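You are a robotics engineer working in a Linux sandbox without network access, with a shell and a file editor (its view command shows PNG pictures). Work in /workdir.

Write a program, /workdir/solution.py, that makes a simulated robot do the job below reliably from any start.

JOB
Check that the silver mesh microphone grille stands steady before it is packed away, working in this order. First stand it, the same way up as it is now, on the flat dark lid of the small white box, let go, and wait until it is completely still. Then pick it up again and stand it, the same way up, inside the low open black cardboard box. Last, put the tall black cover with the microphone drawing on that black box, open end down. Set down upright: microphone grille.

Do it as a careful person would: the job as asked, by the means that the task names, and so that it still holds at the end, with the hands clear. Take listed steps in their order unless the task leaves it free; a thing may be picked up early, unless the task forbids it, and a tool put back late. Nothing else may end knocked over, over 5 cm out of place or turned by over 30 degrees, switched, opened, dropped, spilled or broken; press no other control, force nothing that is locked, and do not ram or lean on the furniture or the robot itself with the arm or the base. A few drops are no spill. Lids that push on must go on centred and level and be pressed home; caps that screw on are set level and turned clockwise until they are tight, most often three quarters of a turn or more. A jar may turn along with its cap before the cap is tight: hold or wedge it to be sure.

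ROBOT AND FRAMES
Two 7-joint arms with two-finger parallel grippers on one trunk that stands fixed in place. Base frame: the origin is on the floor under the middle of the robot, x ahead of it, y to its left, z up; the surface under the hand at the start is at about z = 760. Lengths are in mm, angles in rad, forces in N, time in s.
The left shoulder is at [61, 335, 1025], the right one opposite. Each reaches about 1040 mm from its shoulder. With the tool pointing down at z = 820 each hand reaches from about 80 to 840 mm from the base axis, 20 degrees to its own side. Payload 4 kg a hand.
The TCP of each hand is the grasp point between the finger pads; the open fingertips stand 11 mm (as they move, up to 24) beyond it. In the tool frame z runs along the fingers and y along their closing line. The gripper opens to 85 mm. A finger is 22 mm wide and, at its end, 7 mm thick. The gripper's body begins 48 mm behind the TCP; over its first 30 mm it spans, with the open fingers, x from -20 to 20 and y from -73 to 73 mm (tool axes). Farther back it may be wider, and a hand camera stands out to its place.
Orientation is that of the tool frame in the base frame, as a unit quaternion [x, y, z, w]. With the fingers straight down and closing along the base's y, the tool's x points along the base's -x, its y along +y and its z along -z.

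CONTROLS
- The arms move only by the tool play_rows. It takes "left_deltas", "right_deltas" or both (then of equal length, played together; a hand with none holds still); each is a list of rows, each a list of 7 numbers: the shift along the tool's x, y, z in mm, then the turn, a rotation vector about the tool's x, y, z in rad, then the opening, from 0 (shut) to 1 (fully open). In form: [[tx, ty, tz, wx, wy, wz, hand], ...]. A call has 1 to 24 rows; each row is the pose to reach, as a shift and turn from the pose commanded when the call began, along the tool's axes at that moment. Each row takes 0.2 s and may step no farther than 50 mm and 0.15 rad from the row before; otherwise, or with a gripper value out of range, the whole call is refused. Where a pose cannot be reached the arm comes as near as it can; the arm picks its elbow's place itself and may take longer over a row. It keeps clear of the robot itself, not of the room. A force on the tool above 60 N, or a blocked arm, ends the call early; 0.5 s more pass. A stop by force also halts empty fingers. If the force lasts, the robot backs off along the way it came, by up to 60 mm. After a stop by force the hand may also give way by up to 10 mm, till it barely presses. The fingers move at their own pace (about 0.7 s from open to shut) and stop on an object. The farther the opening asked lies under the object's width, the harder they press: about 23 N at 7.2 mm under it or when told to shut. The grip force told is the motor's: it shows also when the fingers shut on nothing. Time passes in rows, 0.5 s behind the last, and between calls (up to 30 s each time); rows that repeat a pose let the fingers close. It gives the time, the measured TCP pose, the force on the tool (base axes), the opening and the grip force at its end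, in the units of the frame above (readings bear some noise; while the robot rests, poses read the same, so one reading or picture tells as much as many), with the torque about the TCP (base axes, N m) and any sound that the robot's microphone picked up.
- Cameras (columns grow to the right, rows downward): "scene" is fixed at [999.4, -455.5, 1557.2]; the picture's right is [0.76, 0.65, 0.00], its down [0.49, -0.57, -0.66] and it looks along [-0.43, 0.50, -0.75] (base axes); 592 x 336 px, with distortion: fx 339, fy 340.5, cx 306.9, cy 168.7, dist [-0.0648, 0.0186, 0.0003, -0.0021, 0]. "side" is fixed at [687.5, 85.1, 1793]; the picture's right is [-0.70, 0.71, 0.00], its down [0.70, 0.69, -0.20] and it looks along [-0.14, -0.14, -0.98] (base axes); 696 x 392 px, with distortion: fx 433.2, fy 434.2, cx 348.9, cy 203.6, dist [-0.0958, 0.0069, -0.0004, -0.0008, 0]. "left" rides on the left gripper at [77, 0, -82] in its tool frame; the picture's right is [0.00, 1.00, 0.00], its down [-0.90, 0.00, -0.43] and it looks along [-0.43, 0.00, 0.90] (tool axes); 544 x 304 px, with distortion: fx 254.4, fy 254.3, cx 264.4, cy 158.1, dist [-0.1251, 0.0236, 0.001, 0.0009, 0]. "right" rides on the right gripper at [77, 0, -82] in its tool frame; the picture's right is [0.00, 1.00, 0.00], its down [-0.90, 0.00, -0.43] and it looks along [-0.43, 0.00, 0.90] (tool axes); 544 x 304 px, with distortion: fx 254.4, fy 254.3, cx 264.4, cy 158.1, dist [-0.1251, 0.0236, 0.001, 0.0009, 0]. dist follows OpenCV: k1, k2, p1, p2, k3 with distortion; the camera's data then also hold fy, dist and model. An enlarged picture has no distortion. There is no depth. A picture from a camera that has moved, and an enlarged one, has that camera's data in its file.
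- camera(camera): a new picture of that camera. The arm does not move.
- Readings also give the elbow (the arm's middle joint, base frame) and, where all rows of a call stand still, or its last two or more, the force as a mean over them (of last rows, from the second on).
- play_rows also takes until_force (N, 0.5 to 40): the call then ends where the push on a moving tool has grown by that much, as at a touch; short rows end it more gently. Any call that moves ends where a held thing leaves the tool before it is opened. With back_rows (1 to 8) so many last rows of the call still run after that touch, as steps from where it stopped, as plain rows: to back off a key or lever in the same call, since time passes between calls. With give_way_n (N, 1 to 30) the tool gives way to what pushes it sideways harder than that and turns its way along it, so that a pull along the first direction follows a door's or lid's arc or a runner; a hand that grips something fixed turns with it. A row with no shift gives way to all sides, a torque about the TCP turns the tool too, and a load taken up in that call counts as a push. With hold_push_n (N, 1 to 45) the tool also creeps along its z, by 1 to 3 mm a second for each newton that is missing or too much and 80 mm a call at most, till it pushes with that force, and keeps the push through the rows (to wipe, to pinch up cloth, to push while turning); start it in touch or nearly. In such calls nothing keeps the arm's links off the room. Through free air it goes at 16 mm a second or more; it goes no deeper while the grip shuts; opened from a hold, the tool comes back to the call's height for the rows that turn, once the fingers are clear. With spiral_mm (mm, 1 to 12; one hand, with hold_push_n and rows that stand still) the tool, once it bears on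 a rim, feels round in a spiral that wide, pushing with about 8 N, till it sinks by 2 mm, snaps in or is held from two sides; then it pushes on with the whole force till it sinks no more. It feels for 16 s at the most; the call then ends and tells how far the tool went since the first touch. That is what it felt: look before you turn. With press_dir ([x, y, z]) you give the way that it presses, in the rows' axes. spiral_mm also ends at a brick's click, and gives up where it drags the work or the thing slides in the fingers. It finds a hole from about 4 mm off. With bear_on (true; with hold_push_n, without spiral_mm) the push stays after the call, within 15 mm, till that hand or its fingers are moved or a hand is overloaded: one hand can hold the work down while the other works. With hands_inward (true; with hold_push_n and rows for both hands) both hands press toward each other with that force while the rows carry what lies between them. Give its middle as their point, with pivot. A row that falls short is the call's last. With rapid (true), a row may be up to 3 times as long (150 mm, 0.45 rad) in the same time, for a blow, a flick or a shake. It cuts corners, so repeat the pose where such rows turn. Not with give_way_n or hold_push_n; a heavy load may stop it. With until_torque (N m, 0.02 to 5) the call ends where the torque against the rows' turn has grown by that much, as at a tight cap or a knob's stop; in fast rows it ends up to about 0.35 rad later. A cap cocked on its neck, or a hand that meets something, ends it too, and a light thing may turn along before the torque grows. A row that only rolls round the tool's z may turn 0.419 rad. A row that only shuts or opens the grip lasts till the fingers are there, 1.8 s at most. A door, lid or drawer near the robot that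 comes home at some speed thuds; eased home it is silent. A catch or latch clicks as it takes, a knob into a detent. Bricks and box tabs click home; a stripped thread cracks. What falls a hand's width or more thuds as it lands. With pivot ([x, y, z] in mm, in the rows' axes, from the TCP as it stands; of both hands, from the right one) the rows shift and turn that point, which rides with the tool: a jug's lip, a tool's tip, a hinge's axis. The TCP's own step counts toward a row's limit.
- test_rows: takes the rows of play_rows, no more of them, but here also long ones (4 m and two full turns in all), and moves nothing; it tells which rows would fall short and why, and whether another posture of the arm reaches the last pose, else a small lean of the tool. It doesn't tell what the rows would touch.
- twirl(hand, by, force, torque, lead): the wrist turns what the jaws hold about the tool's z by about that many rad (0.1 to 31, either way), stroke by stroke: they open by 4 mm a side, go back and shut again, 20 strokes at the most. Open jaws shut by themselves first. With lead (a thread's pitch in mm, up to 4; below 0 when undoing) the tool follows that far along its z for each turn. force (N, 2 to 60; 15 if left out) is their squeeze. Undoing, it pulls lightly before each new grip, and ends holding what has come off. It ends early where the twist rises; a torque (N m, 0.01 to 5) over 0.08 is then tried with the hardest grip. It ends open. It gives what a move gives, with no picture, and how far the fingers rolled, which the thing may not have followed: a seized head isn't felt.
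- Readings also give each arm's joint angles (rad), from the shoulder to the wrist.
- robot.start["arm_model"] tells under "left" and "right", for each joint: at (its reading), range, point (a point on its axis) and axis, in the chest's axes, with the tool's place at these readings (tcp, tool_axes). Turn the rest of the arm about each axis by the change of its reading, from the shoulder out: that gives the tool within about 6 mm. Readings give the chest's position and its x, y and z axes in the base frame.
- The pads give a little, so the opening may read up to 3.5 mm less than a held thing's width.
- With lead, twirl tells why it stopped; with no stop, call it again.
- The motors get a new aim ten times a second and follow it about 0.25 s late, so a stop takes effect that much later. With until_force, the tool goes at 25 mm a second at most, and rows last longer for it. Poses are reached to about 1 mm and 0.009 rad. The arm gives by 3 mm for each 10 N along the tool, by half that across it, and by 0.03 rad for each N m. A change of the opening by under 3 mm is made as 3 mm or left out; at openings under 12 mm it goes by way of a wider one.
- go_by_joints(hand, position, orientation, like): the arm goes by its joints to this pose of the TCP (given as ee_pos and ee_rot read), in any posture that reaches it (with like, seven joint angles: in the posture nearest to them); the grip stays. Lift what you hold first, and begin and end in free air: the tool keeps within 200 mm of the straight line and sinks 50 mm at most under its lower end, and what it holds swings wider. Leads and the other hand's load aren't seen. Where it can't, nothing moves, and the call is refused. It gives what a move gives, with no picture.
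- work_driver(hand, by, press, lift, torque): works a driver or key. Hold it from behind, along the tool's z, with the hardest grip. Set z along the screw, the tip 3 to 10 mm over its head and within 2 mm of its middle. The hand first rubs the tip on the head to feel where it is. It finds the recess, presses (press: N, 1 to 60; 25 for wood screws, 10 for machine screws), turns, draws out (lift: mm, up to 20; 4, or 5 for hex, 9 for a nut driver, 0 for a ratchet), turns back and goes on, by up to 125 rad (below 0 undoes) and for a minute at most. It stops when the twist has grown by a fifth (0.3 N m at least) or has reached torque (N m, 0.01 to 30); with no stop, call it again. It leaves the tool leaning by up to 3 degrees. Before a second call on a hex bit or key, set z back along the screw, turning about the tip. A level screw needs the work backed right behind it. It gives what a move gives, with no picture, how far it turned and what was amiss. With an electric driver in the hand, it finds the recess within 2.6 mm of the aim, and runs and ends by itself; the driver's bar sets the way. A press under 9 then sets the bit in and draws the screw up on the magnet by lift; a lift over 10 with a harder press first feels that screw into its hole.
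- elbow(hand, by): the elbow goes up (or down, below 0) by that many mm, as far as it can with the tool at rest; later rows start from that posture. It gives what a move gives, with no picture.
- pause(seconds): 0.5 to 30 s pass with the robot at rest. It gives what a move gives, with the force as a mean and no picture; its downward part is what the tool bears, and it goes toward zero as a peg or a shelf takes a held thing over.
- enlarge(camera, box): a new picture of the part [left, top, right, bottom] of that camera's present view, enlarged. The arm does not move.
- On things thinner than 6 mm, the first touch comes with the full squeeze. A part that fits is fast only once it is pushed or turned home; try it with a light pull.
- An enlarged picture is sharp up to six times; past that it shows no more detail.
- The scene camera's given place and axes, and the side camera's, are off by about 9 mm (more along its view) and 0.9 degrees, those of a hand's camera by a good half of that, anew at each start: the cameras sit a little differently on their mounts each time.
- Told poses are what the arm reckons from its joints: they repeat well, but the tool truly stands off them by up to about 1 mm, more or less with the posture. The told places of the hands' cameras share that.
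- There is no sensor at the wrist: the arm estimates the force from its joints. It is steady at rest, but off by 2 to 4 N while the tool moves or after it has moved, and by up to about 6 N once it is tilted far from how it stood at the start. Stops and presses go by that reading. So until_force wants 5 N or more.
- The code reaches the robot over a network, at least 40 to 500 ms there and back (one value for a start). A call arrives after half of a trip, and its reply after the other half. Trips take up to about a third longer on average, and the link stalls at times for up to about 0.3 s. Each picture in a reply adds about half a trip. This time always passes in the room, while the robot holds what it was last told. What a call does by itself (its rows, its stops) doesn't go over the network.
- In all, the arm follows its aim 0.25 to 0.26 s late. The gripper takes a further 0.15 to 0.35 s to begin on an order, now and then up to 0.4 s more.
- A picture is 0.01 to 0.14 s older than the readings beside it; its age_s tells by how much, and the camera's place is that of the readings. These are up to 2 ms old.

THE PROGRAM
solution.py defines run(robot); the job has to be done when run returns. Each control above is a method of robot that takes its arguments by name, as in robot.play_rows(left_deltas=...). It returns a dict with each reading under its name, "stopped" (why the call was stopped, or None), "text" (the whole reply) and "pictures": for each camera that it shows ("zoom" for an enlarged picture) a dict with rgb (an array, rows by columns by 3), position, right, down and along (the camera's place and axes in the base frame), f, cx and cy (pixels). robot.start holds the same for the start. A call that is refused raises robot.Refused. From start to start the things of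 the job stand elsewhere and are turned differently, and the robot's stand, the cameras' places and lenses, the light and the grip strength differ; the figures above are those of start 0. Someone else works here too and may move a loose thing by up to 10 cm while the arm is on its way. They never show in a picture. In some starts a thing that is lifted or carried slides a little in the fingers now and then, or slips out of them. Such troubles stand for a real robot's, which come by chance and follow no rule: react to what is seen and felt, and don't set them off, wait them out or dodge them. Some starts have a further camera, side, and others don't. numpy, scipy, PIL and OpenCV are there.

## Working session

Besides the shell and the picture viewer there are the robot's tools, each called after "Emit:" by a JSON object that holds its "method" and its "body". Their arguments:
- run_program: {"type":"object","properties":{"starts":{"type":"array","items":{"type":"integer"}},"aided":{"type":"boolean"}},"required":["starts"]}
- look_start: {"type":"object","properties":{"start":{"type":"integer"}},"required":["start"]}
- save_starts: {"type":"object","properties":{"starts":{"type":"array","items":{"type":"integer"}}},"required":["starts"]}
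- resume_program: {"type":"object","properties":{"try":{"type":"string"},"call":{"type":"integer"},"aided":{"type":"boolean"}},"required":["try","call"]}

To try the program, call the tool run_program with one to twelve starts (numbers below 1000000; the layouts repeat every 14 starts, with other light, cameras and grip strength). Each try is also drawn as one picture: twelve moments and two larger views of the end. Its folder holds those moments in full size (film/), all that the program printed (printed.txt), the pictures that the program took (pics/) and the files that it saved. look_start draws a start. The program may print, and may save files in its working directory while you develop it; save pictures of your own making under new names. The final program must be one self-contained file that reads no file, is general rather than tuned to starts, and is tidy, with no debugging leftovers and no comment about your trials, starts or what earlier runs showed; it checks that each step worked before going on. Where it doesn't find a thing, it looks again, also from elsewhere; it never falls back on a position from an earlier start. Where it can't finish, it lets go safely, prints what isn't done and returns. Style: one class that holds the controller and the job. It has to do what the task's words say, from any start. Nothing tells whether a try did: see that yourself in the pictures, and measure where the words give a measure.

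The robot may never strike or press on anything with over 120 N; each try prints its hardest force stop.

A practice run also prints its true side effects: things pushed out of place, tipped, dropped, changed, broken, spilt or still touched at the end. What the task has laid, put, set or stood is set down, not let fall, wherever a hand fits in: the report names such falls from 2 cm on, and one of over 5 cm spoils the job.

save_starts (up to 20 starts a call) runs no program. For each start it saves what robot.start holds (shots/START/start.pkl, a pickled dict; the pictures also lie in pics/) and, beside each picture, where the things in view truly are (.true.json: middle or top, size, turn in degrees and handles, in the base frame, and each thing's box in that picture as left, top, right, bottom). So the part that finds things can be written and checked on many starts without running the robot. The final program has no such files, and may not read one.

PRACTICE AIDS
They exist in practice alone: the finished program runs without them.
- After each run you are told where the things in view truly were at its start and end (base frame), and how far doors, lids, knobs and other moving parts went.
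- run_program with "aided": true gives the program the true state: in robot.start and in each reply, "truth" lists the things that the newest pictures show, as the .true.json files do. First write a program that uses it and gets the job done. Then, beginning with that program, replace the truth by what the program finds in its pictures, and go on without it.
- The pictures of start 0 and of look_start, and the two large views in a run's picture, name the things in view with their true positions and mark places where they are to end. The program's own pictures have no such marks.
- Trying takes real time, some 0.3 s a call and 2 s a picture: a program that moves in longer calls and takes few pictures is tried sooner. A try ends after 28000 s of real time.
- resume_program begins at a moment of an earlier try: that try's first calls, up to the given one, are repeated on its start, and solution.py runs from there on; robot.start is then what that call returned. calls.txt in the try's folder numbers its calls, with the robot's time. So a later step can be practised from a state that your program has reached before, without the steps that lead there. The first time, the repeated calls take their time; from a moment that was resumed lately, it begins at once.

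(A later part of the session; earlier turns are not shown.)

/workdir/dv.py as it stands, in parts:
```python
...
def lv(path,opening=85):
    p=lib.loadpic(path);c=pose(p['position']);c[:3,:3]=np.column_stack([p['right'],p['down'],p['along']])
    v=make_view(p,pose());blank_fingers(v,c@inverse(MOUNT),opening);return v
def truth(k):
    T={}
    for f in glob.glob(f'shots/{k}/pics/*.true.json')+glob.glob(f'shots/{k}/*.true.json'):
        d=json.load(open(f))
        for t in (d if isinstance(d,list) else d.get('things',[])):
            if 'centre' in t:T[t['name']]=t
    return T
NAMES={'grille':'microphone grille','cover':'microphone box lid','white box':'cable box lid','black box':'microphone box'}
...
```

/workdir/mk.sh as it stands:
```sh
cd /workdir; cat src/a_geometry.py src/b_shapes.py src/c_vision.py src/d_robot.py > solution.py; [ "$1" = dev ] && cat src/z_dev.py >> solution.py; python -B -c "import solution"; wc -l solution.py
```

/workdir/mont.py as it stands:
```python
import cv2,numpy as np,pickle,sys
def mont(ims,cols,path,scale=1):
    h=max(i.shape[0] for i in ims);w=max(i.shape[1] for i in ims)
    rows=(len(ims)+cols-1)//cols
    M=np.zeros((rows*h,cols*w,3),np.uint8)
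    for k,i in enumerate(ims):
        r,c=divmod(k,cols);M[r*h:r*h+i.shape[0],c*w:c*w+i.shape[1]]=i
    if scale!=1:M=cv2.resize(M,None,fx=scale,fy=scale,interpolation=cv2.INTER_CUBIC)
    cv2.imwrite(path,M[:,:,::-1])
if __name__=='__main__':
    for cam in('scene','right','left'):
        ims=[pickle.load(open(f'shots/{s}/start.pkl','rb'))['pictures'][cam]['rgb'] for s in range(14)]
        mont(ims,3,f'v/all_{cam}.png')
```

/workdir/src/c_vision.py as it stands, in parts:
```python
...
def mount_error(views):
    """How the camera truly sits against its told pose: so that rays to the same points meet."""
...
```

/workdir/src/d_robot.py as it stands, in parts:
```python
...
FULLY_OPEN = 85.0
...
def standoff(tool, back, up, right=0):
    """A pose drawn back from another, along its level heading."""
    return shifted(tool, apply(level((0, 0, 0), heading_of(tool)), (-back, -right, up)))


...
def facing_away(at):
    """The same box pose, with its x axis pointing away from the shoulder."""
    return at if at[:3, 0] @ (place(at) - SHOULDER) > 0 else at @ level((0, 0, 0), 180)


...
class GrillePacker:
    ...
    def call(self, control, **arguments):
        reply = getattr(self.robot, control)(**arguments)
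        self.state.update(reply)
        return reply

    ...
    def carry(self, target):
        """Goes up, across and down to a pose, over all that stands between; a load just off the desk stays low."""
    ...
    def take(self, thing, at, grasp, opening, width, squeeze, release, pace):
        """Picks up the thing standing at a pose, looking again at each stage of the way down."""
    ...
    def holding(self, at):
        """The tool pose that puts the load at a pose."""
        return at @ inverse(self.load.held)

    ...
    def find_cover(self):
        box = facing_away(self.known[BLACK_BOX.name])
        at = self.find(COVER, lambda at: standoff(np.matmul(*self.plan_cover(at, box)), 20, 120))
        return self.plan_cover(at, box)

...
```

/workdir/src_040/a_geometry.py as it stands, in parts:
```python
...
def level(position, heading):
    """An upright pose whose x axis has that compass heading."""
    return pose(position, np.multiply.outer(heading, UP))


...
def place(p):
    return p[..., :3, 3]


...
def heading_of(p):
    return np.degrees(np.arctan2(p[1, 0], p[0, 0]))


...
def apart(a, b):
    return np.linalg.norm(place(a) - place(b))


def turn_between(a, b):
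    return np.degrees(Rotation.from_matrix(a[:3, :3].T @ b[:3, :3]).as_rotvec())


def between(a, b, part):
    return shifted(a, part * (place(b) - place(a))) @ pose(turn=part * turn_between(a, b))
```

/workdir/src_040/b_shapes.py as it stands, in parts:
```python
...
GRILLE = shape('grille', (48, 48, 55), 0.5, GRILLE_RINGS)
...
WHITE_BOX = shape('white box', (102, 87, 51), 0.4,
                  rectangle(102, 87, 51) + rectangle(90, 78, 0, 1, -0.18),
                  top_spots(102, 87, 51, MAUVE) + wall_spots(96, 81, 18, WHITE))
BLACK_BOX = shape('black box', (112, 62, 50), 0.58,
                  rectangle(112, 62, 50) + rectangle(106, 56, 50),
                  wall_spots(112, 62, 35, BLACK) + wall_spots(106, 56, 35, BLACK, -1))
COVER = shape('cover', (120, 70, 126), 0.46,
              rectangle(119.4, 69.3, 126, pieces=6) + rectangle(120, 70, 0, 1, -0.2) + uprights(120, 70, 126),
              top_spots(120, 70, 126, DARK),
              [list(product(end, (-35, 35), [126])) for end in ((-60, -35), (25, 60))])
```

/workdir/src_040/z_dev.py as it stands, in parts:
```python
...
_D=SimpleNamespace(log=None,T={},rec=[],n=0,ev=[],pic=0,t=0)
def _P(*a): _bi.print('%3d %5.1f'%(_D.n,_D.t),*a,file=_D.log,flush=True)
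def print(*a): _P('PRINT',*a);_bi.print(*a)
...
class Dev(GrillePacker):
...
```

View /workdir/runs/042_start2081/film.png

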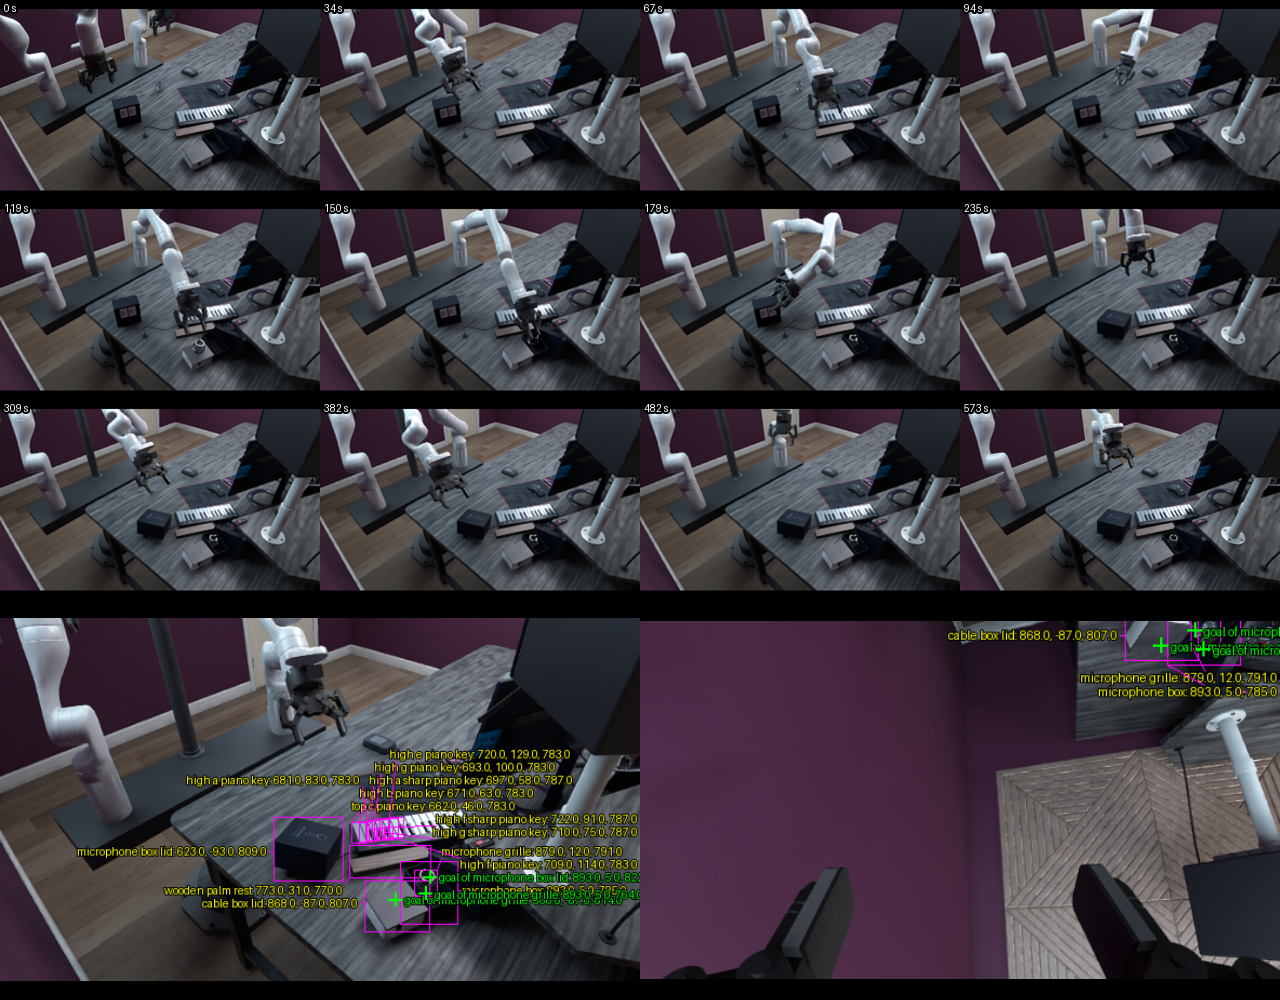

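View /workdir/runs/042_start4083/film.png

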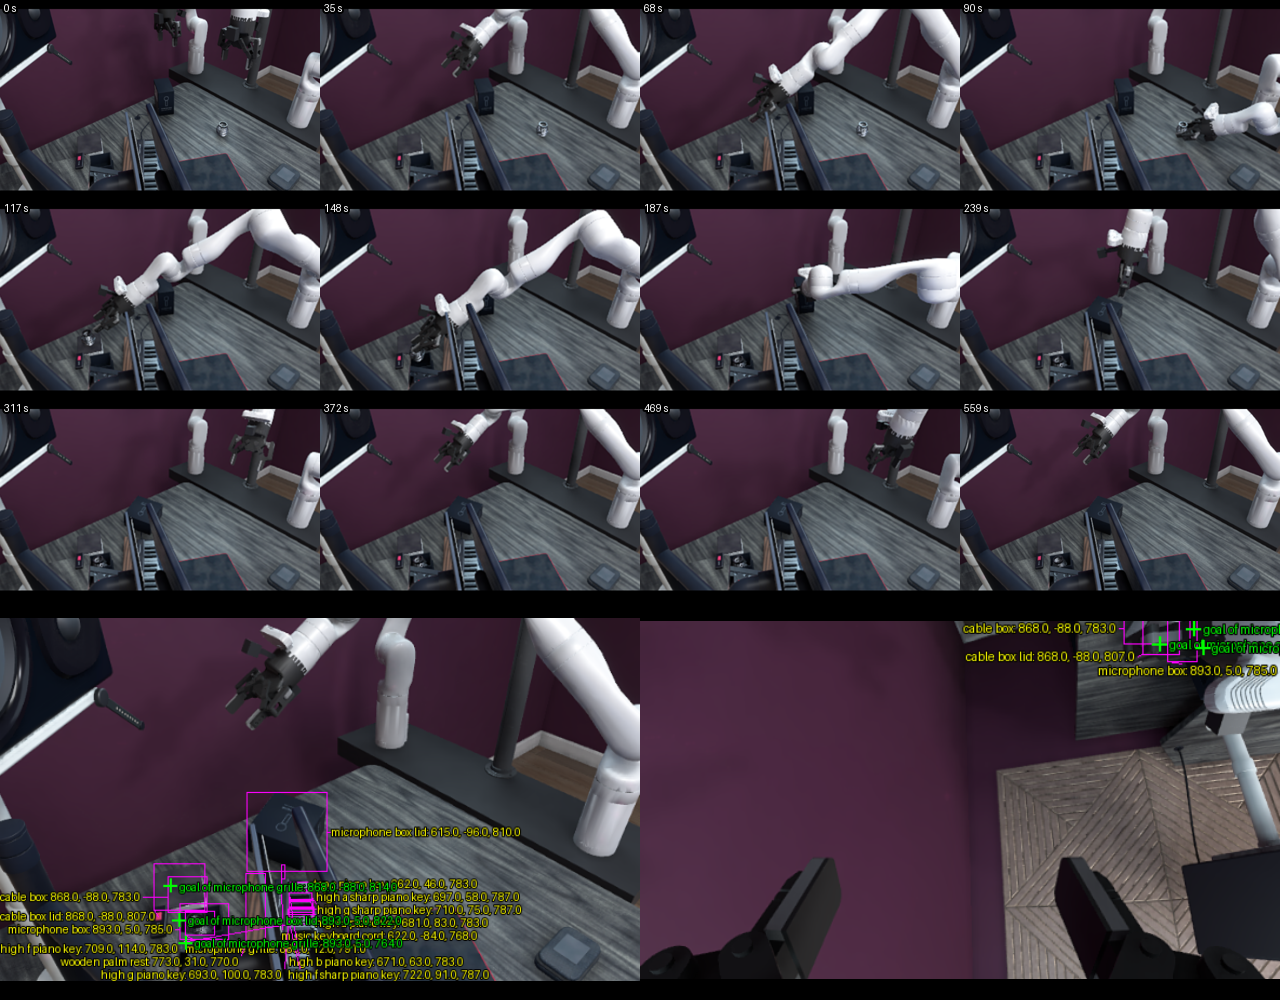

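```bash
cd /workdir; for s in 2081 4083; do awk '$1>105 && $1<165 {printf "%s:%s:%s ", $1,$2,$4}' runs/042_start$s/calls.txt; echo; echo; done; cat mkres.py; cat src/z_dev.py; cat src/y_lay.py
```

```text
106:164.7:play_rows 107:164.9:camera 108:165.3:enlarge 109:166.3:play_rows 110:167.9:play_rows 111:173.1:go_by_joints 112:173.2:camera 113:173.7:enlarge 114:174.8:play_rows 115:176.0:play_rows 116:176.1:enlarge 117:179.1:play_rows 118:179.2:camera 119:180.7:play_rows 120:180.9:camera 121:181.1:enlarge 122:181.3:enlarge 123:183.3:play_rows 124:183.5:camera 125:183.7:enlarge 126:183.9:enlarge 127:186.3:play_rows 128:188.0:play_rows 129:190.7:play_rows 130:192.3:pause 131:193.5:play_rows 132:194.8:play_rows 133:196.0:play_rows 134:196.8:play_rows 135:201.8:go_by_joints 136:201.9:camera 137:205.4:go_by_joints 138:205.5:camera 139:212.2:go_by_joints 140:212.3:camera 141:217.2:go_by_joints 142:217.3:camera 143:220.6:go_by_joints 144:220.8:camera 145:235.2:go_by_joints 146:236.0:play_rows 147:236.1:enlarge 148:237.2:play_rows 149:241.4:go_by_joints 150:241.6:camera 151:245.1:go_by_joints 152:245.2:camera 153:251.8:go_by_joints 154:251.9:camera 155:256.4:go_by_joints 156:256.5:camera 157:259.8:go_by_joints 158:259.9:camera 159:271.0:go_by_joints 160:271.2:camera 161:271.5:enlarge 162:271.9:enlarge 163:272.3:enlarge 164:275.4:go_by_joints 

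106:168.7:play_rows 107:171.1:play_rows 108:176.6:go_by_joints 109:176.7:camera 110:177.2:enlarge 111:178.3:play_rows 112:179.6:play_rows 113:179.7:enlarge 114:182.5:play_rows 115:182.7:camera 116:184.3:play_rows 117:184.5:camera 118:184.6:enlarge 119:184.8:enlarge 120:186.8:play_rows 121:186.9:camera 122:187.1:enlarge 123:187.3:enlarge 124:189.1:play_rows 125:190.9:play_rows 126:193.7:play_rows 127:195.3:pause 128:196.6:play_rows 129:198.5:play_rows 130:199.8:play_rows 131:200.6:play_rows 132:205.6:go_by_joints 133:205.7:camera 134:209.2:go_by_joints 135:209.3:camera 136:216.0:go_by_joints 137:216.1:camera 138:220.9:go_by_joints 139:221.1:camera 140:224.4:go_by_joints 141:224.5:camera 142:239.3:go_by_joints 143:240.1:play_rows 144:240.2:enlarge 145:241.4:play_rows 146:242.2:play_rows 147:246.2:go_by_joints 148:246.3:camera 149:249.9:go_by_joints 150:250.0:camera 151:256.7:go_by_joints 152:256.8:camera 153:261.9:go_by_joints 154:262.0:camera 155:265.3:go_by_joints 156:265.4:camera 157:277.2:go_by_joints 158:277.3:camera 159:277.6:enlarge 160:278.0:enlarge 161:278.4:enlarge 162:281.5:go_by_joints 163:281.6:camera 164:282.0:enlarge 

# mkres.py RUN call step [extra code]: dev build that resumes with the state of RUN at that call
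from dv import *
import sys,os
R=Run(sys.argv[1]);n=int(sys.argv[2]);pic=max(i for i,r in enumerate(R.rec,1) if r['n']<=n);r=R.rec[pic-1]
known={e['thing']:e['at'].tolist() for e in R.ev if e['pic']<=pic and e['ok'] and e['where']!=['load']}
os.system('sh mk.sh dev')
open('solution.py','a').write(f'''
def run(robot):
    _D.log=open('log.txt','w')
    start=dict(robot.start);start.update(robot.camera(camera='left'))
    s=Dev(type('R',(),dict(start=start,Refused=robot.Refused,__getattr__=lambda _,k:getattr(robot,k)))())
    s.known={{k:np.array(v) for k,v in {known}.items()}};s.mount_error=np.array({r['me'].tolist()});s.desk_tint={float(r['tint'])}
    s.calibrate=lambda v:None;s.opening=min(85,start['left_grip_width']);_D.n={n}
    try:
        {sys.argv[4] if len(sys.argv)>4 else 'pass'}
        for st in {sys.argv[3].split(',')}:
            if not s.attempt(getattr(s,st)):break
    finally:_pk.dump((_D.rec,_D.ev),open('rec.pkl','wb'))
''')


import pickle as _pk, traceback as _tb, builtins as _bi
np.set_printoptions(precision=1,suppress=True,linewidth=200)
_N={'grille':'microphone grille','cover':'microphone box lid','white box':'cable box lid','black box':'microphone box'}
_D=SimpleNamespace(log=None,T={},rec=[],n=0,ev=[],pic=0,t=0)
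def _P(*a): _bi.print('%3d %5.1f'%(_D.n,_D.t),*a,file=_D.log,flush=True)
def print(*a): _P('PRINT',*a);_bi.print(*a)
def _err(thing,p):
    t=_D.T.get(_N[thing.name])
    if not t or p is None:return None
    c=apply(p,(0,0,thing.size[2]/2));e=c-t['centre']
    if thing is WHITE_BOX:e[2]=0
    return np.r_[e,0 if thing.round else (heading_of(p)-t['yaw']+45)%90-45,lean_of(p),t['tilt']]
_rec=recognised
def recognised(thing,at,view,*a):
    r=_rec(thing,at,view,*a);e=_err(thing,at);m=match(thing,at,view)
    _P('   see' if r else '   NOT',thing.name,'pic',_D.pic,place(at),'err',e,'m %.2f %.2f %.2f'%m)
    _D.ev.append(dict(pic=_D.pic,thing=thing.name,at=at,err=e,m=m,ok=r,where=[f.name for f in _tb.extract_stack()[-6:-1]]));return r
class Dev(GrillePacker):
    def call(s,control,**k):
        r=super().call(control,**k);_D.n+=1;_D.t=r.get('time_s',_D.t)
        for t in r.get('truth',[]):
            if 'centre' in t and t['name'] in _N.values():
                o=_D.T.get(t['name'])
                if o and not s.load and np.linalg.norm(np.subtract(o['centre'],t['centre']))>6:_P('MOVED',t['name'],o['centre'],o['yaw'],'->',t['centre'],t['yaw'],t['tilt'])
                _D.T[t['name']]=t
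        if control in('camera','enlarge'):
            _D.pic+=1;_D.rec.append(dict(tool=s.tool(),w=s.state['left_grip_width'],T=dict(_D.T),load=s.load and (s.load.thing.name,s.load.held),me=s.mount_error,tint=s.desk_tint,n=_D.n))
        elif 'right_deltas' not in k:
            extra=[l for l in r['text'].split('\n') if not l.startswith(('left_','right_','time','chest','truth','stopped')) and 'joints allow' not in l]
            T=s.tool();_P(control[:4],place(T),'az %.0f t %.0f'%(heading_of(T),180-lean_of(T)),'F',r.get('left_ft_force'),'w',r.get('left_grip_width'),r.get('left_grasp_force'),'q',np.array(r.get('left_joint angles')),'el %.0f'%r['left_elbow'][2],('STOP '+r['stopped'][:90]) if r['stopped'] else '',extra or '')
        return r
    def calibrate(s,v):
        super().calibrate(v);_P('cal',np.round(place(s.mount_error),2).tolist(),np.round(turn_between(pose(),s.mount_error),2).tolist())
    def attempt(s,step): _P('=====',step.__name__);return super().attempt(step)
def run(robot):
    _D.log=open('log.txt','w')
    try:Dev(robot).run()
    finally:_pk.dump((_D.rec,_D.ev),open('rec.pkl','wb'))
_cl=Dev.check_load
def _check(s):
    th=s.load.thing;g=s.tool()@s.load.held;r=_cl(s)
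    _P('   load',th.name,'pic',_D.pic,place(r),'err',_err(th,r),'shift',place(inverse(g)@r),turn_between(g,r));_D.ev.append(dict(pic=_D.pic,thing=th.name,at=r,err=_err(th,r),m=(0,0,0),ok=True,where=['load']));return r
Dev.check_load=_check


def run(robot):
    _D.log=open('log.txt','w')
    s=Dev(robot)
    try:
        s.attempt(s.prepare)
        rnd=np.random.default_rng(int(robot.start['left_ee_pos'][2]*10))
        goal=level(place(s.known['white box'])+51*UP,bearing(s.known['white box']))
        at=s.find_grille(goal);at,_=s.plan_grille(at,band_grasp,goal)
        s.take_by_band(at,band_grasp(62));s.rise()
        s.move(aimed((480,100,CRUISE),-30,25))
        while True:
            a=ALPHA.pop(rnd.integers(len(ALPHA))) if ALPHA else rnd.uniform(-180,180)
            p=(rnd.uniform(330,520),rnd.uniform(0,230),784);lie=level(p,a)@pose((-BAND,0,0),(0,90,0));t=s.holding(lie)
            if strain(t)==0 and strain(shifted(t,190*UP))<20 and clearance(t,COVER,s.known['cover'])>25 and apart(lie,s.known['cover'])>130:break
        _P('LAY',p,a);_bi.print('LAY',np.round(p),round(a))
        rel=(a+30+180)%360-180
        s.move(aimed((480,100,CRUISE),-30+rel/2,0));s.move(shifted(t,185*UP));s.move(shifted(t,15*UP));s.try_move(shifted(t,-3*UP),step=3,until_force=5)
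        s.move(shifted(s.aim['left'],4*UP));s.grip(66);s.call('pause',seconds=2);s.recover()
        s.attempt(s.stand_on_lid);s.withdraw()
    finally:_pk.dump((_D.rec,_D.ev),open('rec.pkl','wb'))
ALPHA=[]
```

```bash
cd /workdir && python - <<'EOF'
import json,glob
for f in glob.glob('shots/9/pics/*scene*.true.json')+glob.glob('shots/9/*scene*.true.json'):
    d=json.load(open(f))
    for t in (d if isinstance(d,list) else d.get('things',[])):
        if 'piano' not in t['name']: print(json.dumps(t)[:420])
EOF
for s in 79 8087 10089; do echo $s; awk '$1>40 {printf "%s:%s ", $1,substr($4,1,2)}' runs/042_start$s/calls.txt | cut -c1-1100; echo; done
cp solution.py solution_final_a.py
cat > solution.py <<'EOF'
import numpy as np
def show(r):
    print(r['time_s'],r['left_ee_pos'],r['left_ee_rot'],r.get('left_ft_force'),r['left_grip_width'],r['left_grasp_force'],r.get('stopped'))
    print([l for l in r.get('text','').split('\n') if 'sound' in l.lower() or 'thud' in l.lower()])
    for t in r.get('truth',[]):
        if t['name'] in('microphone box lid','music keyboard cord'):print(t)
def run(robot):
    show(robot.start)
    show(robot.camera(camera='left'))
    show(robot.camera(camera='scene'))
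    show(robot.enlarge(camera='scene',box=[200,150,400,290]))
EOF
```

```text
{"name": "microphone grille", "centre": [411.0, 166.0, 787.0], "size": [48.0, 46.0, 55.0], "yaw": 38.0, "tilt": 0, "foot_top_z": [760.0, 815.0], "box": [291, 126, 303, 142]}
{"name": "cable box lid", "centre": [868.0, -88.0, 807.0], "size": [102.0, 87.0, 8.0], "yaw": -112.0, "tilt": 0, "foot_top_z": [803.0, 811.0], "box": [316, 247, 361, 288]}
{"name": "microphone box", "top": [893.0, 5.0, 764.0], "size": [54.0, 100.0], "yaw": -115.0}
{"name": "microphone box lid", "centre": [473.0, -135.0, 823.0], "size": [71.0, 122.0, 126.0], "yaw": 152.0, "tilt": 0, "foot_top_z": [760.0, 886.0], "box": [217, 164, 264, 209]}
{"name": "microphone box", "centre": [893.0, 5.0, 785.0], "size": [70.0, 120.0, 50.0], "yaw": -115.0, "tilt": 0, "foot_top_z": [760.0, 810.0], "box": [346, 231, 385, 278]}
{"name": "music keyboard cord", "centre": [621.0, -87.0, 768.0], "corners": [[688.0, -14.0, 775.0], [688.0, -14.0, 775.0], [572.0, -118.0, 766.0], [615.0, -150.0, 771.0]], "top_z": 780.0, "box": [266, 209, 314, 226]}
{"name": "wooden palm rest", "centre": [773.0, 31.0, 770.0], "size": [200.0, 42.0, 21.0], "yaw": -124.0, "tilt": 0, "foot_top_z": [760.0, 781.0], "box": [310, 212, 373, 235]}
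{"name": "sticky note", "centre": [834.0, 301.0, 1002.0], "size": [76.0, 70.0, 0.0], "yaw": -112.0, "tilt": 97, "foot_top_z": [965.0, 1039.0], "box": [413, 135, 444, 154]}
79
41:en 42:pl 43:en 44:pl 45:en 46:pl 47:en 48:pl 49:pl 50:pa 51:pl 52:pl 53:pl 54:pl 55:go 56:pl 57:ca 58:en 59:ca 60:pl 61:pl 62:go 63:ca 64:en 65:pl 66:go 67:ca 68:go 69:ca 70:go 71:ca 72:go 73:ca 74:go 75:ca 76:go 77:pl 78:ca 79:en 80:pl 81:pl 82:en 83:pl 84:en 85:pl 86:en 87:pl 88:en 89:pl 90:pl 91:pl 92:en 93:en 94:pl 95:pl 96:en 97:en 98:pl 99:en 100:pl 101:en 102:pl 103:pl 104:pl 105:pa 106:ca 107:en 108:pa 109:ca 110:en 111:pl 112:pl 113:ca 114:en 115:pl 116:pl 117:ca 118:en 119:pl 120:pl 121:en 122:pl 123:en 124:pl 125:en 126:pl 127:en 128:en 129:pl 130:en 131:pl 132:en 133:pl 134:en 135:pl 136:pl 137:pl 138:pl 139:pl 140:ca 141:en 142:ca 143:ca 144:en 145:pl 146:ca 147:en 148:pl 149:pl 150:go 151:ca 152:en 153:pl 154:pl 155:en 156:pl 157:ca 158:pl 159:ca 160:en 161:en 162:pl 163:ca 164:en 165:en 166:pl 167:pl 168:pl 169:ca 170:en 171:en 172:ca 173:en 174:en 175:ca 176:en 177:pl 178:ca 179:en 180:en 181:ca 182:en 183:en 184:pl 185:pl 186:ca 187:en 188:en 189:ca 190:en 191:en 192:pl 193:pl 194:pl 195:pl 196:pl 197:pl 198:ca 199:en 200:en 201:pl 202:pa 203:ca 204:en 205:en 206:

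8087
41:en 42:pl 43:en 44:pl 45:en 46:pl 47:en 48:pl 49:pa 50:pl 51:pl 52:pl 53:pl 54:go 55:pl 56:ca 57:en 58:ca 59:pl 60:pl 61:go 62:ca 63:en 64:pl 65:go 66:ca 67:go 68:ca 69:go 70:ca 71:go 72:ca 73:go 74:ca 75:go 76:pl 77:ca 78:en 79:pl 80:pl 81:en 82:pl 83:en 84:pl 85:en 86:pl 87:en 88:pl 89:pl 90:pl 91:en 92:en 93:en 94:pl 95:pl 96:en 97:pl 98:en 99:pl 100:en 101:pl 102:pl 103:pl 104:pa 105:ca 106:en 107:pa 108:ca 109:en 110:pl 111:pl 112:ca 113:en 114:pl 115:pl 116:ca 117:en 118:pl 119:pl 120:en 121:pl 122:en 123:pl 124:en 125:pl 126:en 127:en 128:pl 129:en 130:pl 131:en 132:pl 133:en 134:pl 135:pl 136:pl 137:pl 138:pl 139:ca 140:en 141:ca 142:ca 143:en 144:pl 145:ca 146:en 147:pl 148:pl 149:go 150:ca 151:en 152:pl 153:pl 154:en 155:pl 156:ca 157:pl 158:ca 159:en 160:en 161:pl 162:ca 163:en 164:en 165:pl 166:pl 167:pl 168:ca 169:en 170:en 171:ca 172:en 173:en 174:ca 175:en 176:pl 177:pl 178:ca 179:en 180:en 181:pl 182:pl 183:ca 184:en 185:en 186:pl 187:pl 188:pl 189:pl 190:pl 191:pl 192:ca 193:en 194:en 195:pl 196:ca 197:en 198:en 199:ca 200:en 201:en 202:pl 203:pl 204:pl 205:pl 206:

10089
41:en 42:pl 43:en 44:pl 45:en 46:pl 47:en 48:pl 49:pl 50:pl 51:en 52:en 53:pl 54:pl 55:en 56:en 57:pl 58:en 59:pl 60:en 61:pl 62:pl 63:pl 64:pa 65:ca 66:en 67:pa 68:ca 69:en 70:pl 71:pl 72:ca 73:en 74:pl 75:pl 76:ca 77:en 78:pl 79:pl 80:en 81:pl 82:en 83:pl 84:en 85:pl 86:en 87:en 88:pl 89:en 90:pl 91:en 92:pl 93:en 94:pl 95:pl 96:pl 97:pl 98:pl 99:ca 100:en 101:ca 102:ca 103:en 104:pl 105:ca 106:en 107:pl 108:pl 109:go 110:ca 111:en 112:pl 113:pl 114:en 115:pl 116:ca 117:pl 118:ca 119:en 120:en 121:pl 122:ca 123:en 124:en 125:pl 126:pl 127:pl 128:ca 129:en 130:en 131:ca 132:en 133:pl 134:ca 135:en 136:en 137:ca 138:en 139:en 140:pl 141:pl 142:ca 143:en 144:en 145:ca 146:en 147:en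 148:pl 149:pl 150:pl 151:pl 152:pl 153:pl 154:ca 155:en 156:en 157:ca 158:en 159:en 160:ca 161:en 162:en 163:pl 164:pl 165:pl 166:ca 167:en 168:en 169:ca 170:en 171:en 172:ca 173:en 174:pl 175:ca 176:en 177:en 178:pl 179:pl 180:ca 181:en 182:en 183:ca 184:en 185:en 186:pl 187:pl 188:pl 189:pl 190:pl 191:pl 192:ca 193:en 194:en 195:pl 196:ca 197:en 198:en 199:pl 200:pl 201:pl 202:pl 203:en 204:pl 
```

Emit:
{"method": "resume_program", "body": {"try": "042_start2081", "call": 129, "aided": true}}

```text
start 2081: the program crashed; ended at 191 s after 1 calls; force stops 0; side effects: mic box lid was dropped, not set down; picture: runs/043_start2081/film.png
truly, at the start (base frame, mm): microphone grille middle [411.0, 166.0, 787.0], turned 38.0 degrees; cable box lid middle [868.0, -88.0, 807.0], turned -112.0 degrees; microphone box top [893.0, 5.0, 764.0], turned -115.0 degrees; microphone box lid middle [473.0, -135.0, 823.0], turned 152.0 degrees; microphone box middle [893.0, 5.0, 785.0], turned -115.0 degrees; music keyboard cord middle [621.0, -87.0, 768.0]; top c piano key middle [662.0, 46.0, 783.0], turned to -0.0 degrees (shut 0.0, open 4.0); high b piano key middle [671.0, 63.0, 783.0], turned to -0.0 degrees (shut 0.0, open 4.0); high a piano key middle [681.0, 83.0, 783.0], turned to -0.0 degrees (shut 0.0, open 4.0); earphone case lid middle [430.0, 450.0, 779.0], turned to -0.0 degrees (shut 0.0, open 120.0); high g piano key middle [693.0, 100.0, 783.0], turned to -0.0 degrees (shut 0.0, open 4.0); high a sharp piano key middle [697.0, 58.0, 787.0], turned to -0.0 degrees (shut 0.0, open 4.0); sticky note middle [834.0, 301.0, 1002.0], turned -112.0 degrees
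truly, at the end (base frame, mm): microphone grille middle [879.0, 12.0, 791.0], turned 86.0 degrees; cable box lid middle [868.0, -87.0, 807.0], turned -112.0 degrees; microphone box top [893.0, 5.0, 764.0], turned -115.0 degrees; microphone box lid middle [623.0, -93.0, 809.0], turned 113.0 degrees; microphone box middle [893.0, 5.0, 785.0], turned -115.0 degrees; music keyboard cord middle [622.0, -85.0, 767.0]; top c piano key middle [662.0, 46.0, 783.0], turned to -0.0 degrees (shut 0.0, open 4.0); high b piano key middle [671.0, 63.0, 783.0], turned to -0.0 degrees (shut 0.0, open 4.0); high a sharp piano key middle [697.0, 58.0, 787.0], turned to -0.0 degrees (shut 0.0, open 4.0); high g sharp piano key middle [710.0, 75.0, 787.0], turned to -0.0 degrees (shut 0.0, open 4.0); high a piano key middle [681.0, 83.0, 783.0], turned to -0.0 degrees (shut 0.0, open 4.0); wooden palm rest middle [773.0, 31.0, 770.0], turned -124.0 degrees; high g piano key middle [693.0, 100.0, 783.0], turned to -0.0 degrees (shut 0.0, open 4.0); high f sharp piano key middle [722.0, 91.0, 787.0], turned to -0.0 degrees (shut 0.0, open 4.0); high f piano key middle [709.0, 114.0, 783.0], turned to -0.0 degrees (shut 0.0, open 4.0); cable box middle [868.0, -88.0, 783.0], turned -112.0 degrees
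truly, parts that move: top c piano key turns from 0 (shut) to 4 (open) degrees: -0 at the start, -0 to -0 on the way, -0 at the end; high b piano key turns from 0 (shut) to 4 (open) degrees: -0 at the start, -0 to -0 on the way, -0 at the end; high a piano key turns from 0 (shut) to 4 (open) degrees: -0 at the start, -0 to -0 on the way, -0 at the end; earphone case lid turns from 0 (shut) to 120 (open) degrees: -0 at the start, -0 to -0 on the way, -0 at the end; high g piano key turns from 0 (shut) to 4 (open) degrees: -0 at the start, -0 to -0 on the way, -0 at the end; high a sharp piano key turns from 0 (shut) to 4 (open) degrees: -0 at the start, -0 to -0 on the way, -0 at the end; high f piano key turns from 0 (shut) to 4 (open) degrees: -0 at the start, -0 to -0 on the way, -0 at the end; high g sharp piano key turns from 0 (shut) to 4 (open) degrees: -0 at the start, -0 to -0 on the way, -0 at the end
190.7 [622.2, -117.1, 949.3] [0.79, -0.404, 0.412, 0.208] [-0.8, 1.7, -0.2] 66.9 0.1 stopped in row 10 (left hand): the held thing left the tool; the commanded pose is now the measured one
[]
{'name': 'microphone box lid', 'centre': [623.0, -93.0, 809.0], 'size': [71.0, 122.0, 126.0], 'yaw': 113.0, 'tilt': 90, 'foot_top_z': [760.0, 858.0]}
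{'name': 'music keyboard cord', 'centre': [622.0, -85.0, 767.0], 'corners': [[688.0, -14.0, 775.0], [688.0, -14.0, 775.0], [571.0, -108.0, 763.0], [615.0, -150.0, 771.0]], 'top_z': 780.0}
Traceback (most recent call last):
  File "solution.py", line 9, in run
    show(robot.camera(camera='left'))
    ~~~~^^^^^^^^^^^^^^^^^^^^^^^^^^^^^
  File "solution.py", line 3, in show
    print(r['time_s'],r['left_ee_pos'],r['left_ee_rot'],r.get('left_ft_force'),r['left_grip_width'],r['left_grasp_force'],r.get('stopped'))
          ~^^^^^^^^^^
KeyError: 'time_s'
```

```bash
cd /workdir && cp solution_final_a.py solution.py && python - <<'EOF'
import glob,cv2,numpy as np
ims=[]
for s,(a,b) in (('2081',(123,[138,140,142,147])),('4083',(121,[135,137,139,144]))):
    d=f'runs/042_start{s}'
    calls=[l.split() for l in open(d+'/calls.txt')]
    pc=[int(c[0]) for c in calls if c[3] in('camera','enlarge')]
    pics=[f for f in sorted(glob.glob(d+'/pics/*.png')) if not f.split('/')[-1].startswith('000')]
    for n in ([124,138,147] if s=='2081' else [121,135,144]):
        i=cv2.imread(pics[pc.index(n)]);i=cv2.resize(i,(544,304));i=(255*(i/255.)**0.6).astype(np.uint8)
        cv2.putText(i,f'{s} {n}',(4,20),0,.7,(0,255,255),2);ims.append(i)
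cv2.imwrite('v/a.png',np.vstack([np.hstack(ims[:3]),np.hstack(ims[3:])]))
EOF
grep -h "load cover" runs/040_start60/log.txt | head; grep -h -A60 "===== cover_box" runs/040_start60/log.txt | grep -v "see\|load" | cut -c1-150 | head -30
```

```text
127 238.2    load cover pic 66 [ 541.9 -154.2  771.3] err [-1.9  0.6  0.3 -0.3  0.2  0. ] shift [ 0. -0.  0.] [0. 0. 0.]
136 247.2    load cover pic 72 [ 757.2 -192.4  855.7] err [-0.3  1.9 -0.6 -0.5  5.6  5. ] shift [-9.1 -0.5 -4. ] [-0.1  5.7 -0.5]
145 257.4    load cover pic 80 [844.5  -3.9 856.7] err [-0.8  0.4 -1.3 -0.4  2.5  2. ] shift [-3.4 -0.6 -3.8] [-0.   2.2  0.5]
153 268.1    load cover pic 86 [931.2 -41.6 822.4] err [-0.1  0.  -2.1 -0.3  7.   6. ] shift [-5.9  0.3 -4. ] [-0.   3.   0.3]
162 285.1    load cover pic 89 [944.  -42.3 794.1] err [-0.2 -0.4 -2.9  0.1  0.2  1. ] shift [-0. -0.  0.] [0. 0. 0.]
166 290.6    load cover pic 92 [944.8 -42.5 762.1] err [ 0.4 -0.5 -1.9  0.1  0.4  0. ] shift [ 0. -0.  0.] [0. 0. 0.]
106 204.4 ===== cover_box
107 211.1 play [848.9  -4.2 939.7] az -23 t 55 F [-0.7, -1.2, -0.9] w 85.2 0.1 q [ 0.5  0.9  0.1  1.2 -0.9  0.1  0.8] el 1280  
110 214.7 play [848.9  -3.6 967.9] az -23 t 55 F [-1.7, -1.7, -0.9] w 85.2 0.1 q [ 0.5  0.9  0.2  1.2 -0.9  0.2  0.8] el 1290  
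111 217.7 play [640.6  79.5 990.6] az -23 t 55 F [-1.7, -0.9, -1.2] w 85.2 0.0 q [ 0.   0.5 -0.5  2.  -0.7 -0.3  0.8] el 1396  
112 223.2 go_b [ 487.3 -132.   991.3] az -24 t 55 F [-0.3, -0.3, -1.1] w 85.2 0.0 q [ 1.7  0.6  1.   1.9 -0.9 -0.   0.2] el 1359  
115 226.1 play [ 487.6 -131.7  991.2] az -24 t 55 F [-0.1, -0.4, -1.0] w 85.2 0.1 q [ 1.7  0.6  1.   1.9 -0.9 -0.   0.2] el 1359  
116 227.7 play [ 495.5 -134.9  920.5] az -24 t 55 F [0.3, -1.0, -0.6] w 85.2 0.0 q [ 1.5  0.7  0.6  2.  -0.8 -0.3  0.1] el 1343  
118 231.5 play [ 506.  -138.9  870.9] az -23 t 55 F [-0.9, -0.7, -0.5] w 85.2 0.2 q [ 1.4  0.8  0.5  2.  -0.7 -0.4 -0. ] el 1317  
120 233.9 play [ 505.8 -138.8  871.2] az -23 t 55 F [-1.1, -0.5, -0.2] w 70.4 5.6 q [ 1.4  0.8  0.5  2.  -0.7 -0.4 -0. ] el 1317  
124 238.2 play [ 506.6 -138.7  882.6] az -23 t 55 F [-1.2, -0.8, -2.7] w 70.4 5.5 q [ 1.4  0.8  0.5  2.  -0.7 -0.4  0. ] el 1324  
128 242.1 play [ 505.9 -138.1  906.2] az -23 t 55 F [-0.7, -1.3, -3.2] w 70.4 5.6 q [ 1.4  0.7  0.6  1.9 -0.7 -0.3  0.1] el 1336  
129 244.3 play [ 560.  -150.2  905.7] az -23 t 55 F [-1.1, -0.7, -1.3] w 70.4 5.7 q [ 1.3  0.8  0.5  1.8 -0.6 -0.3  0.1] el 1324  
130 247.2 play [ 730.1 -179.7  970.9] az -24 t 55 F [-0.6, -0.9, -2.2] w 70.0 5.5 q [ 1.   0.9  0.6  1.2 -0.6  0.2  0.1] el 1279  
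139 257.4 play [811.3  12.9 972.3] az -22 t 61 F [-1.3, -1.4, -1.9] w 70.0 5.0 q [ 0.3  0.8 -0.2  1.4 -0.2 -0.2  0.3] el 1317  
146 265.6 play [903.7 -24.9 946.8] az -24 t 63 F [0.0, 0.3, -1.4] w 70.4 5.1 q [ 0.3  1.  -0.1  1.  -0.2 -0.   0.3] el 1236  
147 268.1 play [885.  -35.2 936.6] az -39 t 67 F [0.9, -0.5, -2.6] w 70.0 5.0 q [ 0.4  1.  -0.   1.2 -0.3 -0.2  0.4] el 1239  
154 275.7 play [884.1 -36.3 924.3] az -41 t 70 F [0.2, -0.8, -2.4] w 70.0 4.9 q [ 0.4  1.1 -0.1  1.2 -0.2 -0.4  0.4] el 1228  
155 277.3 play [890.7 -39.  924.4] az -41 t 70 F [-1.1, 0.2, -2.7] w 70.0 4.7 q [ 0.4  1.1 -0.1  1.2 -0.2 -0.3  0.4] el 1223  
156 279.1 play [897.4 -42.1 924.5] az -39 t 66 F [-1.7, 0.1, -2.9] w 70.4 4.9 q [ 0.4  1.1 -0.   1.1 -0.3 -0.2  0.4] el 1223  
157 280.7 play [900.3 -35.6 924. ] az -39 t 66 F [-0.7, -1.0, -3.6] w 70.0 5.3 q [ 0.4  1.1 -0.   1.1 -0.3 -0.2  0.4] el 1222  
158 283.1 play [906.1 -24.4 920.6] az -23 t 66 F [-0.2, 0.1, -2.0] w 70.0 5.7 q [ 0.3  1.1 -0.2  1.1 -0.2 -0.2  0.4] el 1215  
159 285.1 play [905.4 -23.9 909.8] az -24 t 66 F [-1.7, -0.4, -2.2] w 70.0 5.4 q [ 0.3  1.1 -0.2  1.1 -0.2 -0.2  0.4] el 1209  
163 290.6 play [905.9 -24.  877.7] az -24 t 66 F [-1.2, -2.2, 0.9] w 70.4 5.6 q [ 0.3  1.2 -0.3  1.1 -0.1 -0.2  0.4] el 1188  
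167 294.8 play [905.9 -24.2 875.4] az -23 t 66 F [-0.2, -2.0, -1.1] w 85.2 0.1 q [ 0.3  1.2 -0.3  1.1 -0.1 -0.2  0.4] el 1187  
168 296.6 play [906.  -24.5 900.6] az -23 t 66 F [-0.7, -0.7, -2.3] w 85.2 0.0 q [ 0.3  1.1 -0.2  1.1 -0.2 -0.2  0.4] el 1203  
169 297.9 play [905.8 -24.4 970.3] az -24 t 66 F [-1.3, 0.9, -1.1] w 85.2 0.1 q [ 0.3  1.  -0.2  1.  -0.2 -0.1  0.3] el 1243  
170 299.3 play [860.5  -5.2 969.6] az -26 t 55 F [-1.7, -0.1, -1.9] w 85.2 0.2 q [ 0.4  0.9 -0.   1.1 -0.2  0.2  0.3] el 1283  
171 299.3 PRINT Done: the grille stood steady and is packed under its cover.
172 302.4 play [640.2  83.4 990.6] az -26 t 55 F [-1.2, -1.5, -2.4] w 84.8 0.1 q [ 0.1  0.5 -0.3  2.  -0.2 -0.3  0.3] el 1405  
```

View /workdir/v/a.png

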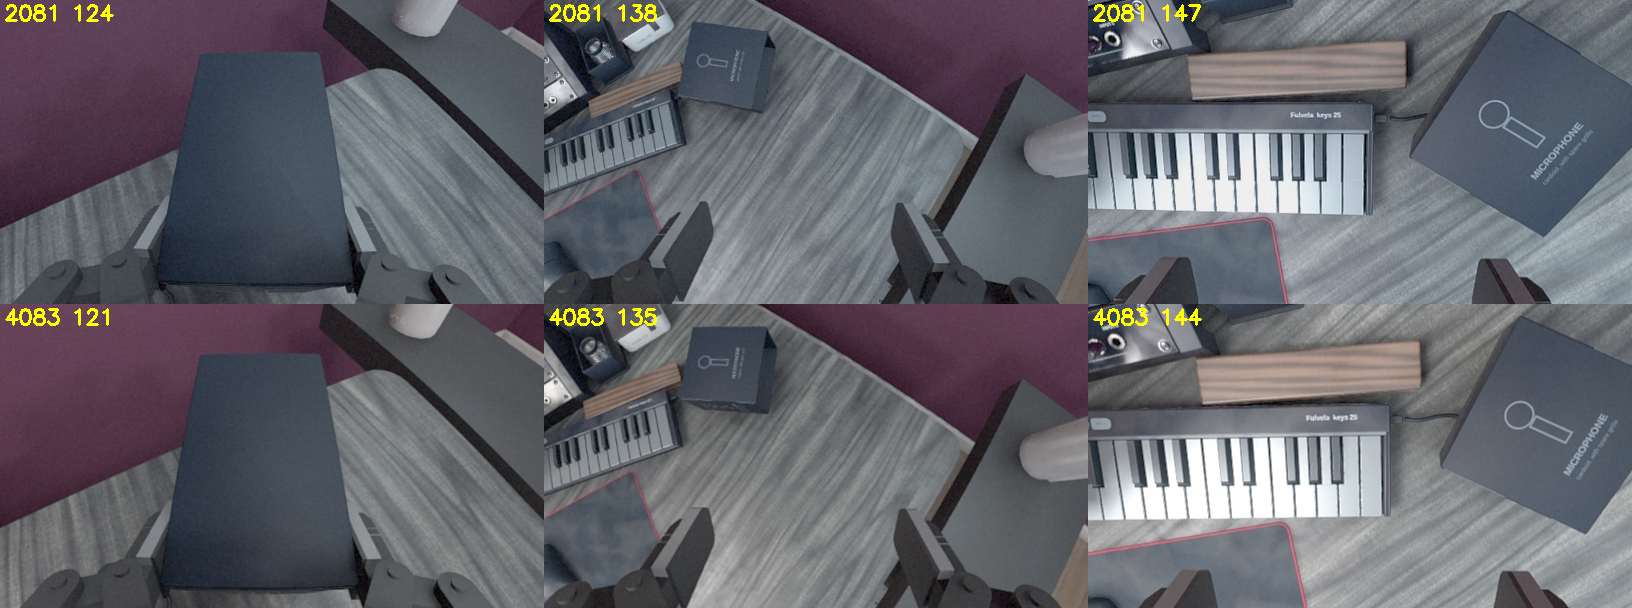

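```bash
cd /workdir && cat > mkres2.py <<'EOF'
# mkres2.py RUN(non-dev) "code" : dev build that resumes with offline calibration and true poses of the boxes (practice only)
from dv import *
import sys,os
d=glob.glob(f'runs/{sys.argv[1]}*')[0]
fs=[f for f in sorted(glob.glob(d+'/pics/*_left.png'))][:6]
vs=[lv(f) for f in fs];me=mount_error(vs);tint=float(vs[0].desk_tone[1])
k=int(d.split('start')[1])%14;T=truth(k)
known={}
for th in (WHITE_BOX,BLACK_BOX,COVER,GRILLE):
    t=T[NAMES[th.name]];known[th.name]=level((*t['centre'][:2],760),t['yaw']+(90 if t['size'][0]<t['size'][1] else 0)).tolist()
os.system('sh mk.sh dev')
open('solution.py','a').write(f'''
def run(robot):
    _D.log=open('log.txt','w')
    start=dict(robot.start);start.update(robot.camera(camera='left'))
    s=Dev(type('R',(),dict(start=start,Refused=robot.Refused,__getattr__=lambda _,k:getattr(robot,k)))())
    s.known={{k:np.array(v) for k,v in {known}.items()}};s.mount_error=np.array({me.tolist()});s.desk_tint={tint}
    s.calibrate=lambda v:None;s.opening=min(85,start['left_grip_width'])
    try:
        exec({sys.argv[2]!r},dict(globals(),s=s,robot=robot))
    finally:_pk.dump((_D.rec,_D.ev),open('rec.pkl','wb'))
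''')
EOF
cat > code1.txt <<'EOF'
box=facing_away(s.known['black box'])
s.take(COVER,*s.find_cover(),FULLY_OPEN,width=70.2,squeeze=2.7,release=FULLY_OPEN,pace=22)
mv=s.move
def slow(target,step=40,turn=7,**k):
    a=s.aim['left'];n=int(np.ceil(max(apart(a,target)/step,np.linalg.norm(turn_between(a,target))/turn,1)))
    _P('LEG',n,place(a),place(target),heading_of(a),heading_of(target))
    for i in range(n):
        mv(between(a,target,(i+1)/n))
        r=s.call('camera',camera='scene');_P('   T',_D.T['microphone box lid']['centre'],_D.T['microphone box lid']['tilt'])
s.move=slow
try:s.carry(standoff(s.holding(box),100,100,210))
except RuntimeError as e:print(e)
EOF
python mkres2.py 042_start2081 "$(cat code1.txt)"
```

```text
1212 solution.py
```

Emit:
{"method": "resume_program", "body": {"try": "042_start2081", "call": 108, "aided": true}}

```text
start 2081: the program ran to its end; ended at 207 s after 54 calls; force stops 0; side effects: mic box lid is still touched; picture: runs/044_start2081/film.png
truly, at the start (base frame, mm): microphone grille middle [411.0, 166.0, 787.0], turned 38.0 degrees; cable box lid middle [868.0, -88.0, 807.0], turned -112.0 degrees; microphone box top [893.0, 5.0, 764.0], turned -115.0 degrees; microphone box lid middle [473.0, -135.0, 823.0], turned 152.0 degrees; microphone box middle [893.0, 5.0, 785.0], turned -115.0 degrees; music keyboard cord middle [621.0, -87.0, 768.0]; top c piano key middle [662.0, 46.0, 783.0], turned to -0.0 degrees (shut 0.0, open 4.0); high b piano key middle [671.0, 63.0, 783.0], turned to -0.0 degrees (shut 0.0, open 4.0); high a piano key middle [681.0, 83.0, 783.0], turned to -0.0 degrees (shut 0.0, open 4.0); earphone case lid middle [430.0, 450.0, 779.0], turned to -0.0 degrees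 (shut 0.0, open 120.0); high g piano key middle [693.0, 100.0, 783.0], turned to -0.0 degrees (shut 0.0, open 4.0); high a sharp piano key middle [697.0, 58.0, 787.0], turned to -0.0 degrees (shut 0.0, open 4.0); sticky note middle [834.0, 301.0, 1002.0], turned -112.0 degrees
truly, at the end (base frame, mm): microphone grille middle [879.0, 12.0, 791.0], turned 86.0 degrees; cable box lid middle [868.0, -87.0, 807.0], turned -112.0 degrees; microphone box top [893.0, 5.0, 764.0], turned -115.0 degrees; microphone box lid middle [691.0, -132.0, 888.0], turned -115.0 degrees; microphone box middle [893.0, 5.0, 785.0], turned -115.0 degrees; music keyboard cord middle [621.0, -86.0, 768.0]; top c piano key middle [662.0, 46.0, 783.0], turned to -0.0 degrees (shut 0.0, open 4.0); high a sharp piano key middle [697.0, 58.0, 787.0], turned to -0.0 degrees (shut 0.0, open 4.0); high b piano key middle [671.0, 63.0, 783.0], turned to -0.0 degrees (shut 0.0, open 4.0); wooden palm rest middle [773.0, 31.0, 770.0], turned -124.0 degrees; cable box middle [868.0, -88.0, 783.0], turned -112.0 degrees; high g sharp piano key middle [710.0, 75.0, 787.0], turned to -0.0 degrees (shut 0.0, open 4.0); high a piano key middle [681.0, 83.0, 783.0], turned to -0.0 degrees (shut 0.0, open 4.0); high f sharp piano key middle [722.0, 91.0, 787.0], turned to -0.0 degrees (shut 0.0, open 4.0); high g piano key middle [693.0, 100.0, 783.0], turned to -0.0 degrees (shut 0.0, open 4.0); high f piano key middle [709.0, 114.0, 783.0], turned to -0.0 degrees (shut 0.0, open 4.0)
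truly, parts that move: top c piano key turns from 0 (shut) to 4 (open) degrees: -0 at the start, -0 to -0 on the way, -0 at the end; high b piano key turns from 0 (shut) to 4 (open) degrees: -0 at the start, -0 to -0 on the way, -0 at the end; high a piano key turns from 0 (shut) to 4 (open) degrees: -0 at the start, -0 to -0 on the way, -0 at the end; earphone case lid turns from 0 (shut) to 120 (open) degrees: -0 at the start, -0 to -0 on the way, -0 at the end; high g piano key turns from 0 (shut) to 4 (open) degrees: -0 at the start, -0 to -0 on the way, -0 at the end; high a sharp piano key turns from 0 (shut) to 4 (open) degrees: -0 at the start, -0 to -0 on the way, -0 at the end; high f piano key turns from 0 (shut) to 4 (open) degrees: -0 at the start, -0 to -0 on the way, -0 at the end; high g sharp piano key turns from 0 (shut) to 4 (open) degrees: -0 at the start, -0 to -0 on the way, -0 at the end
```

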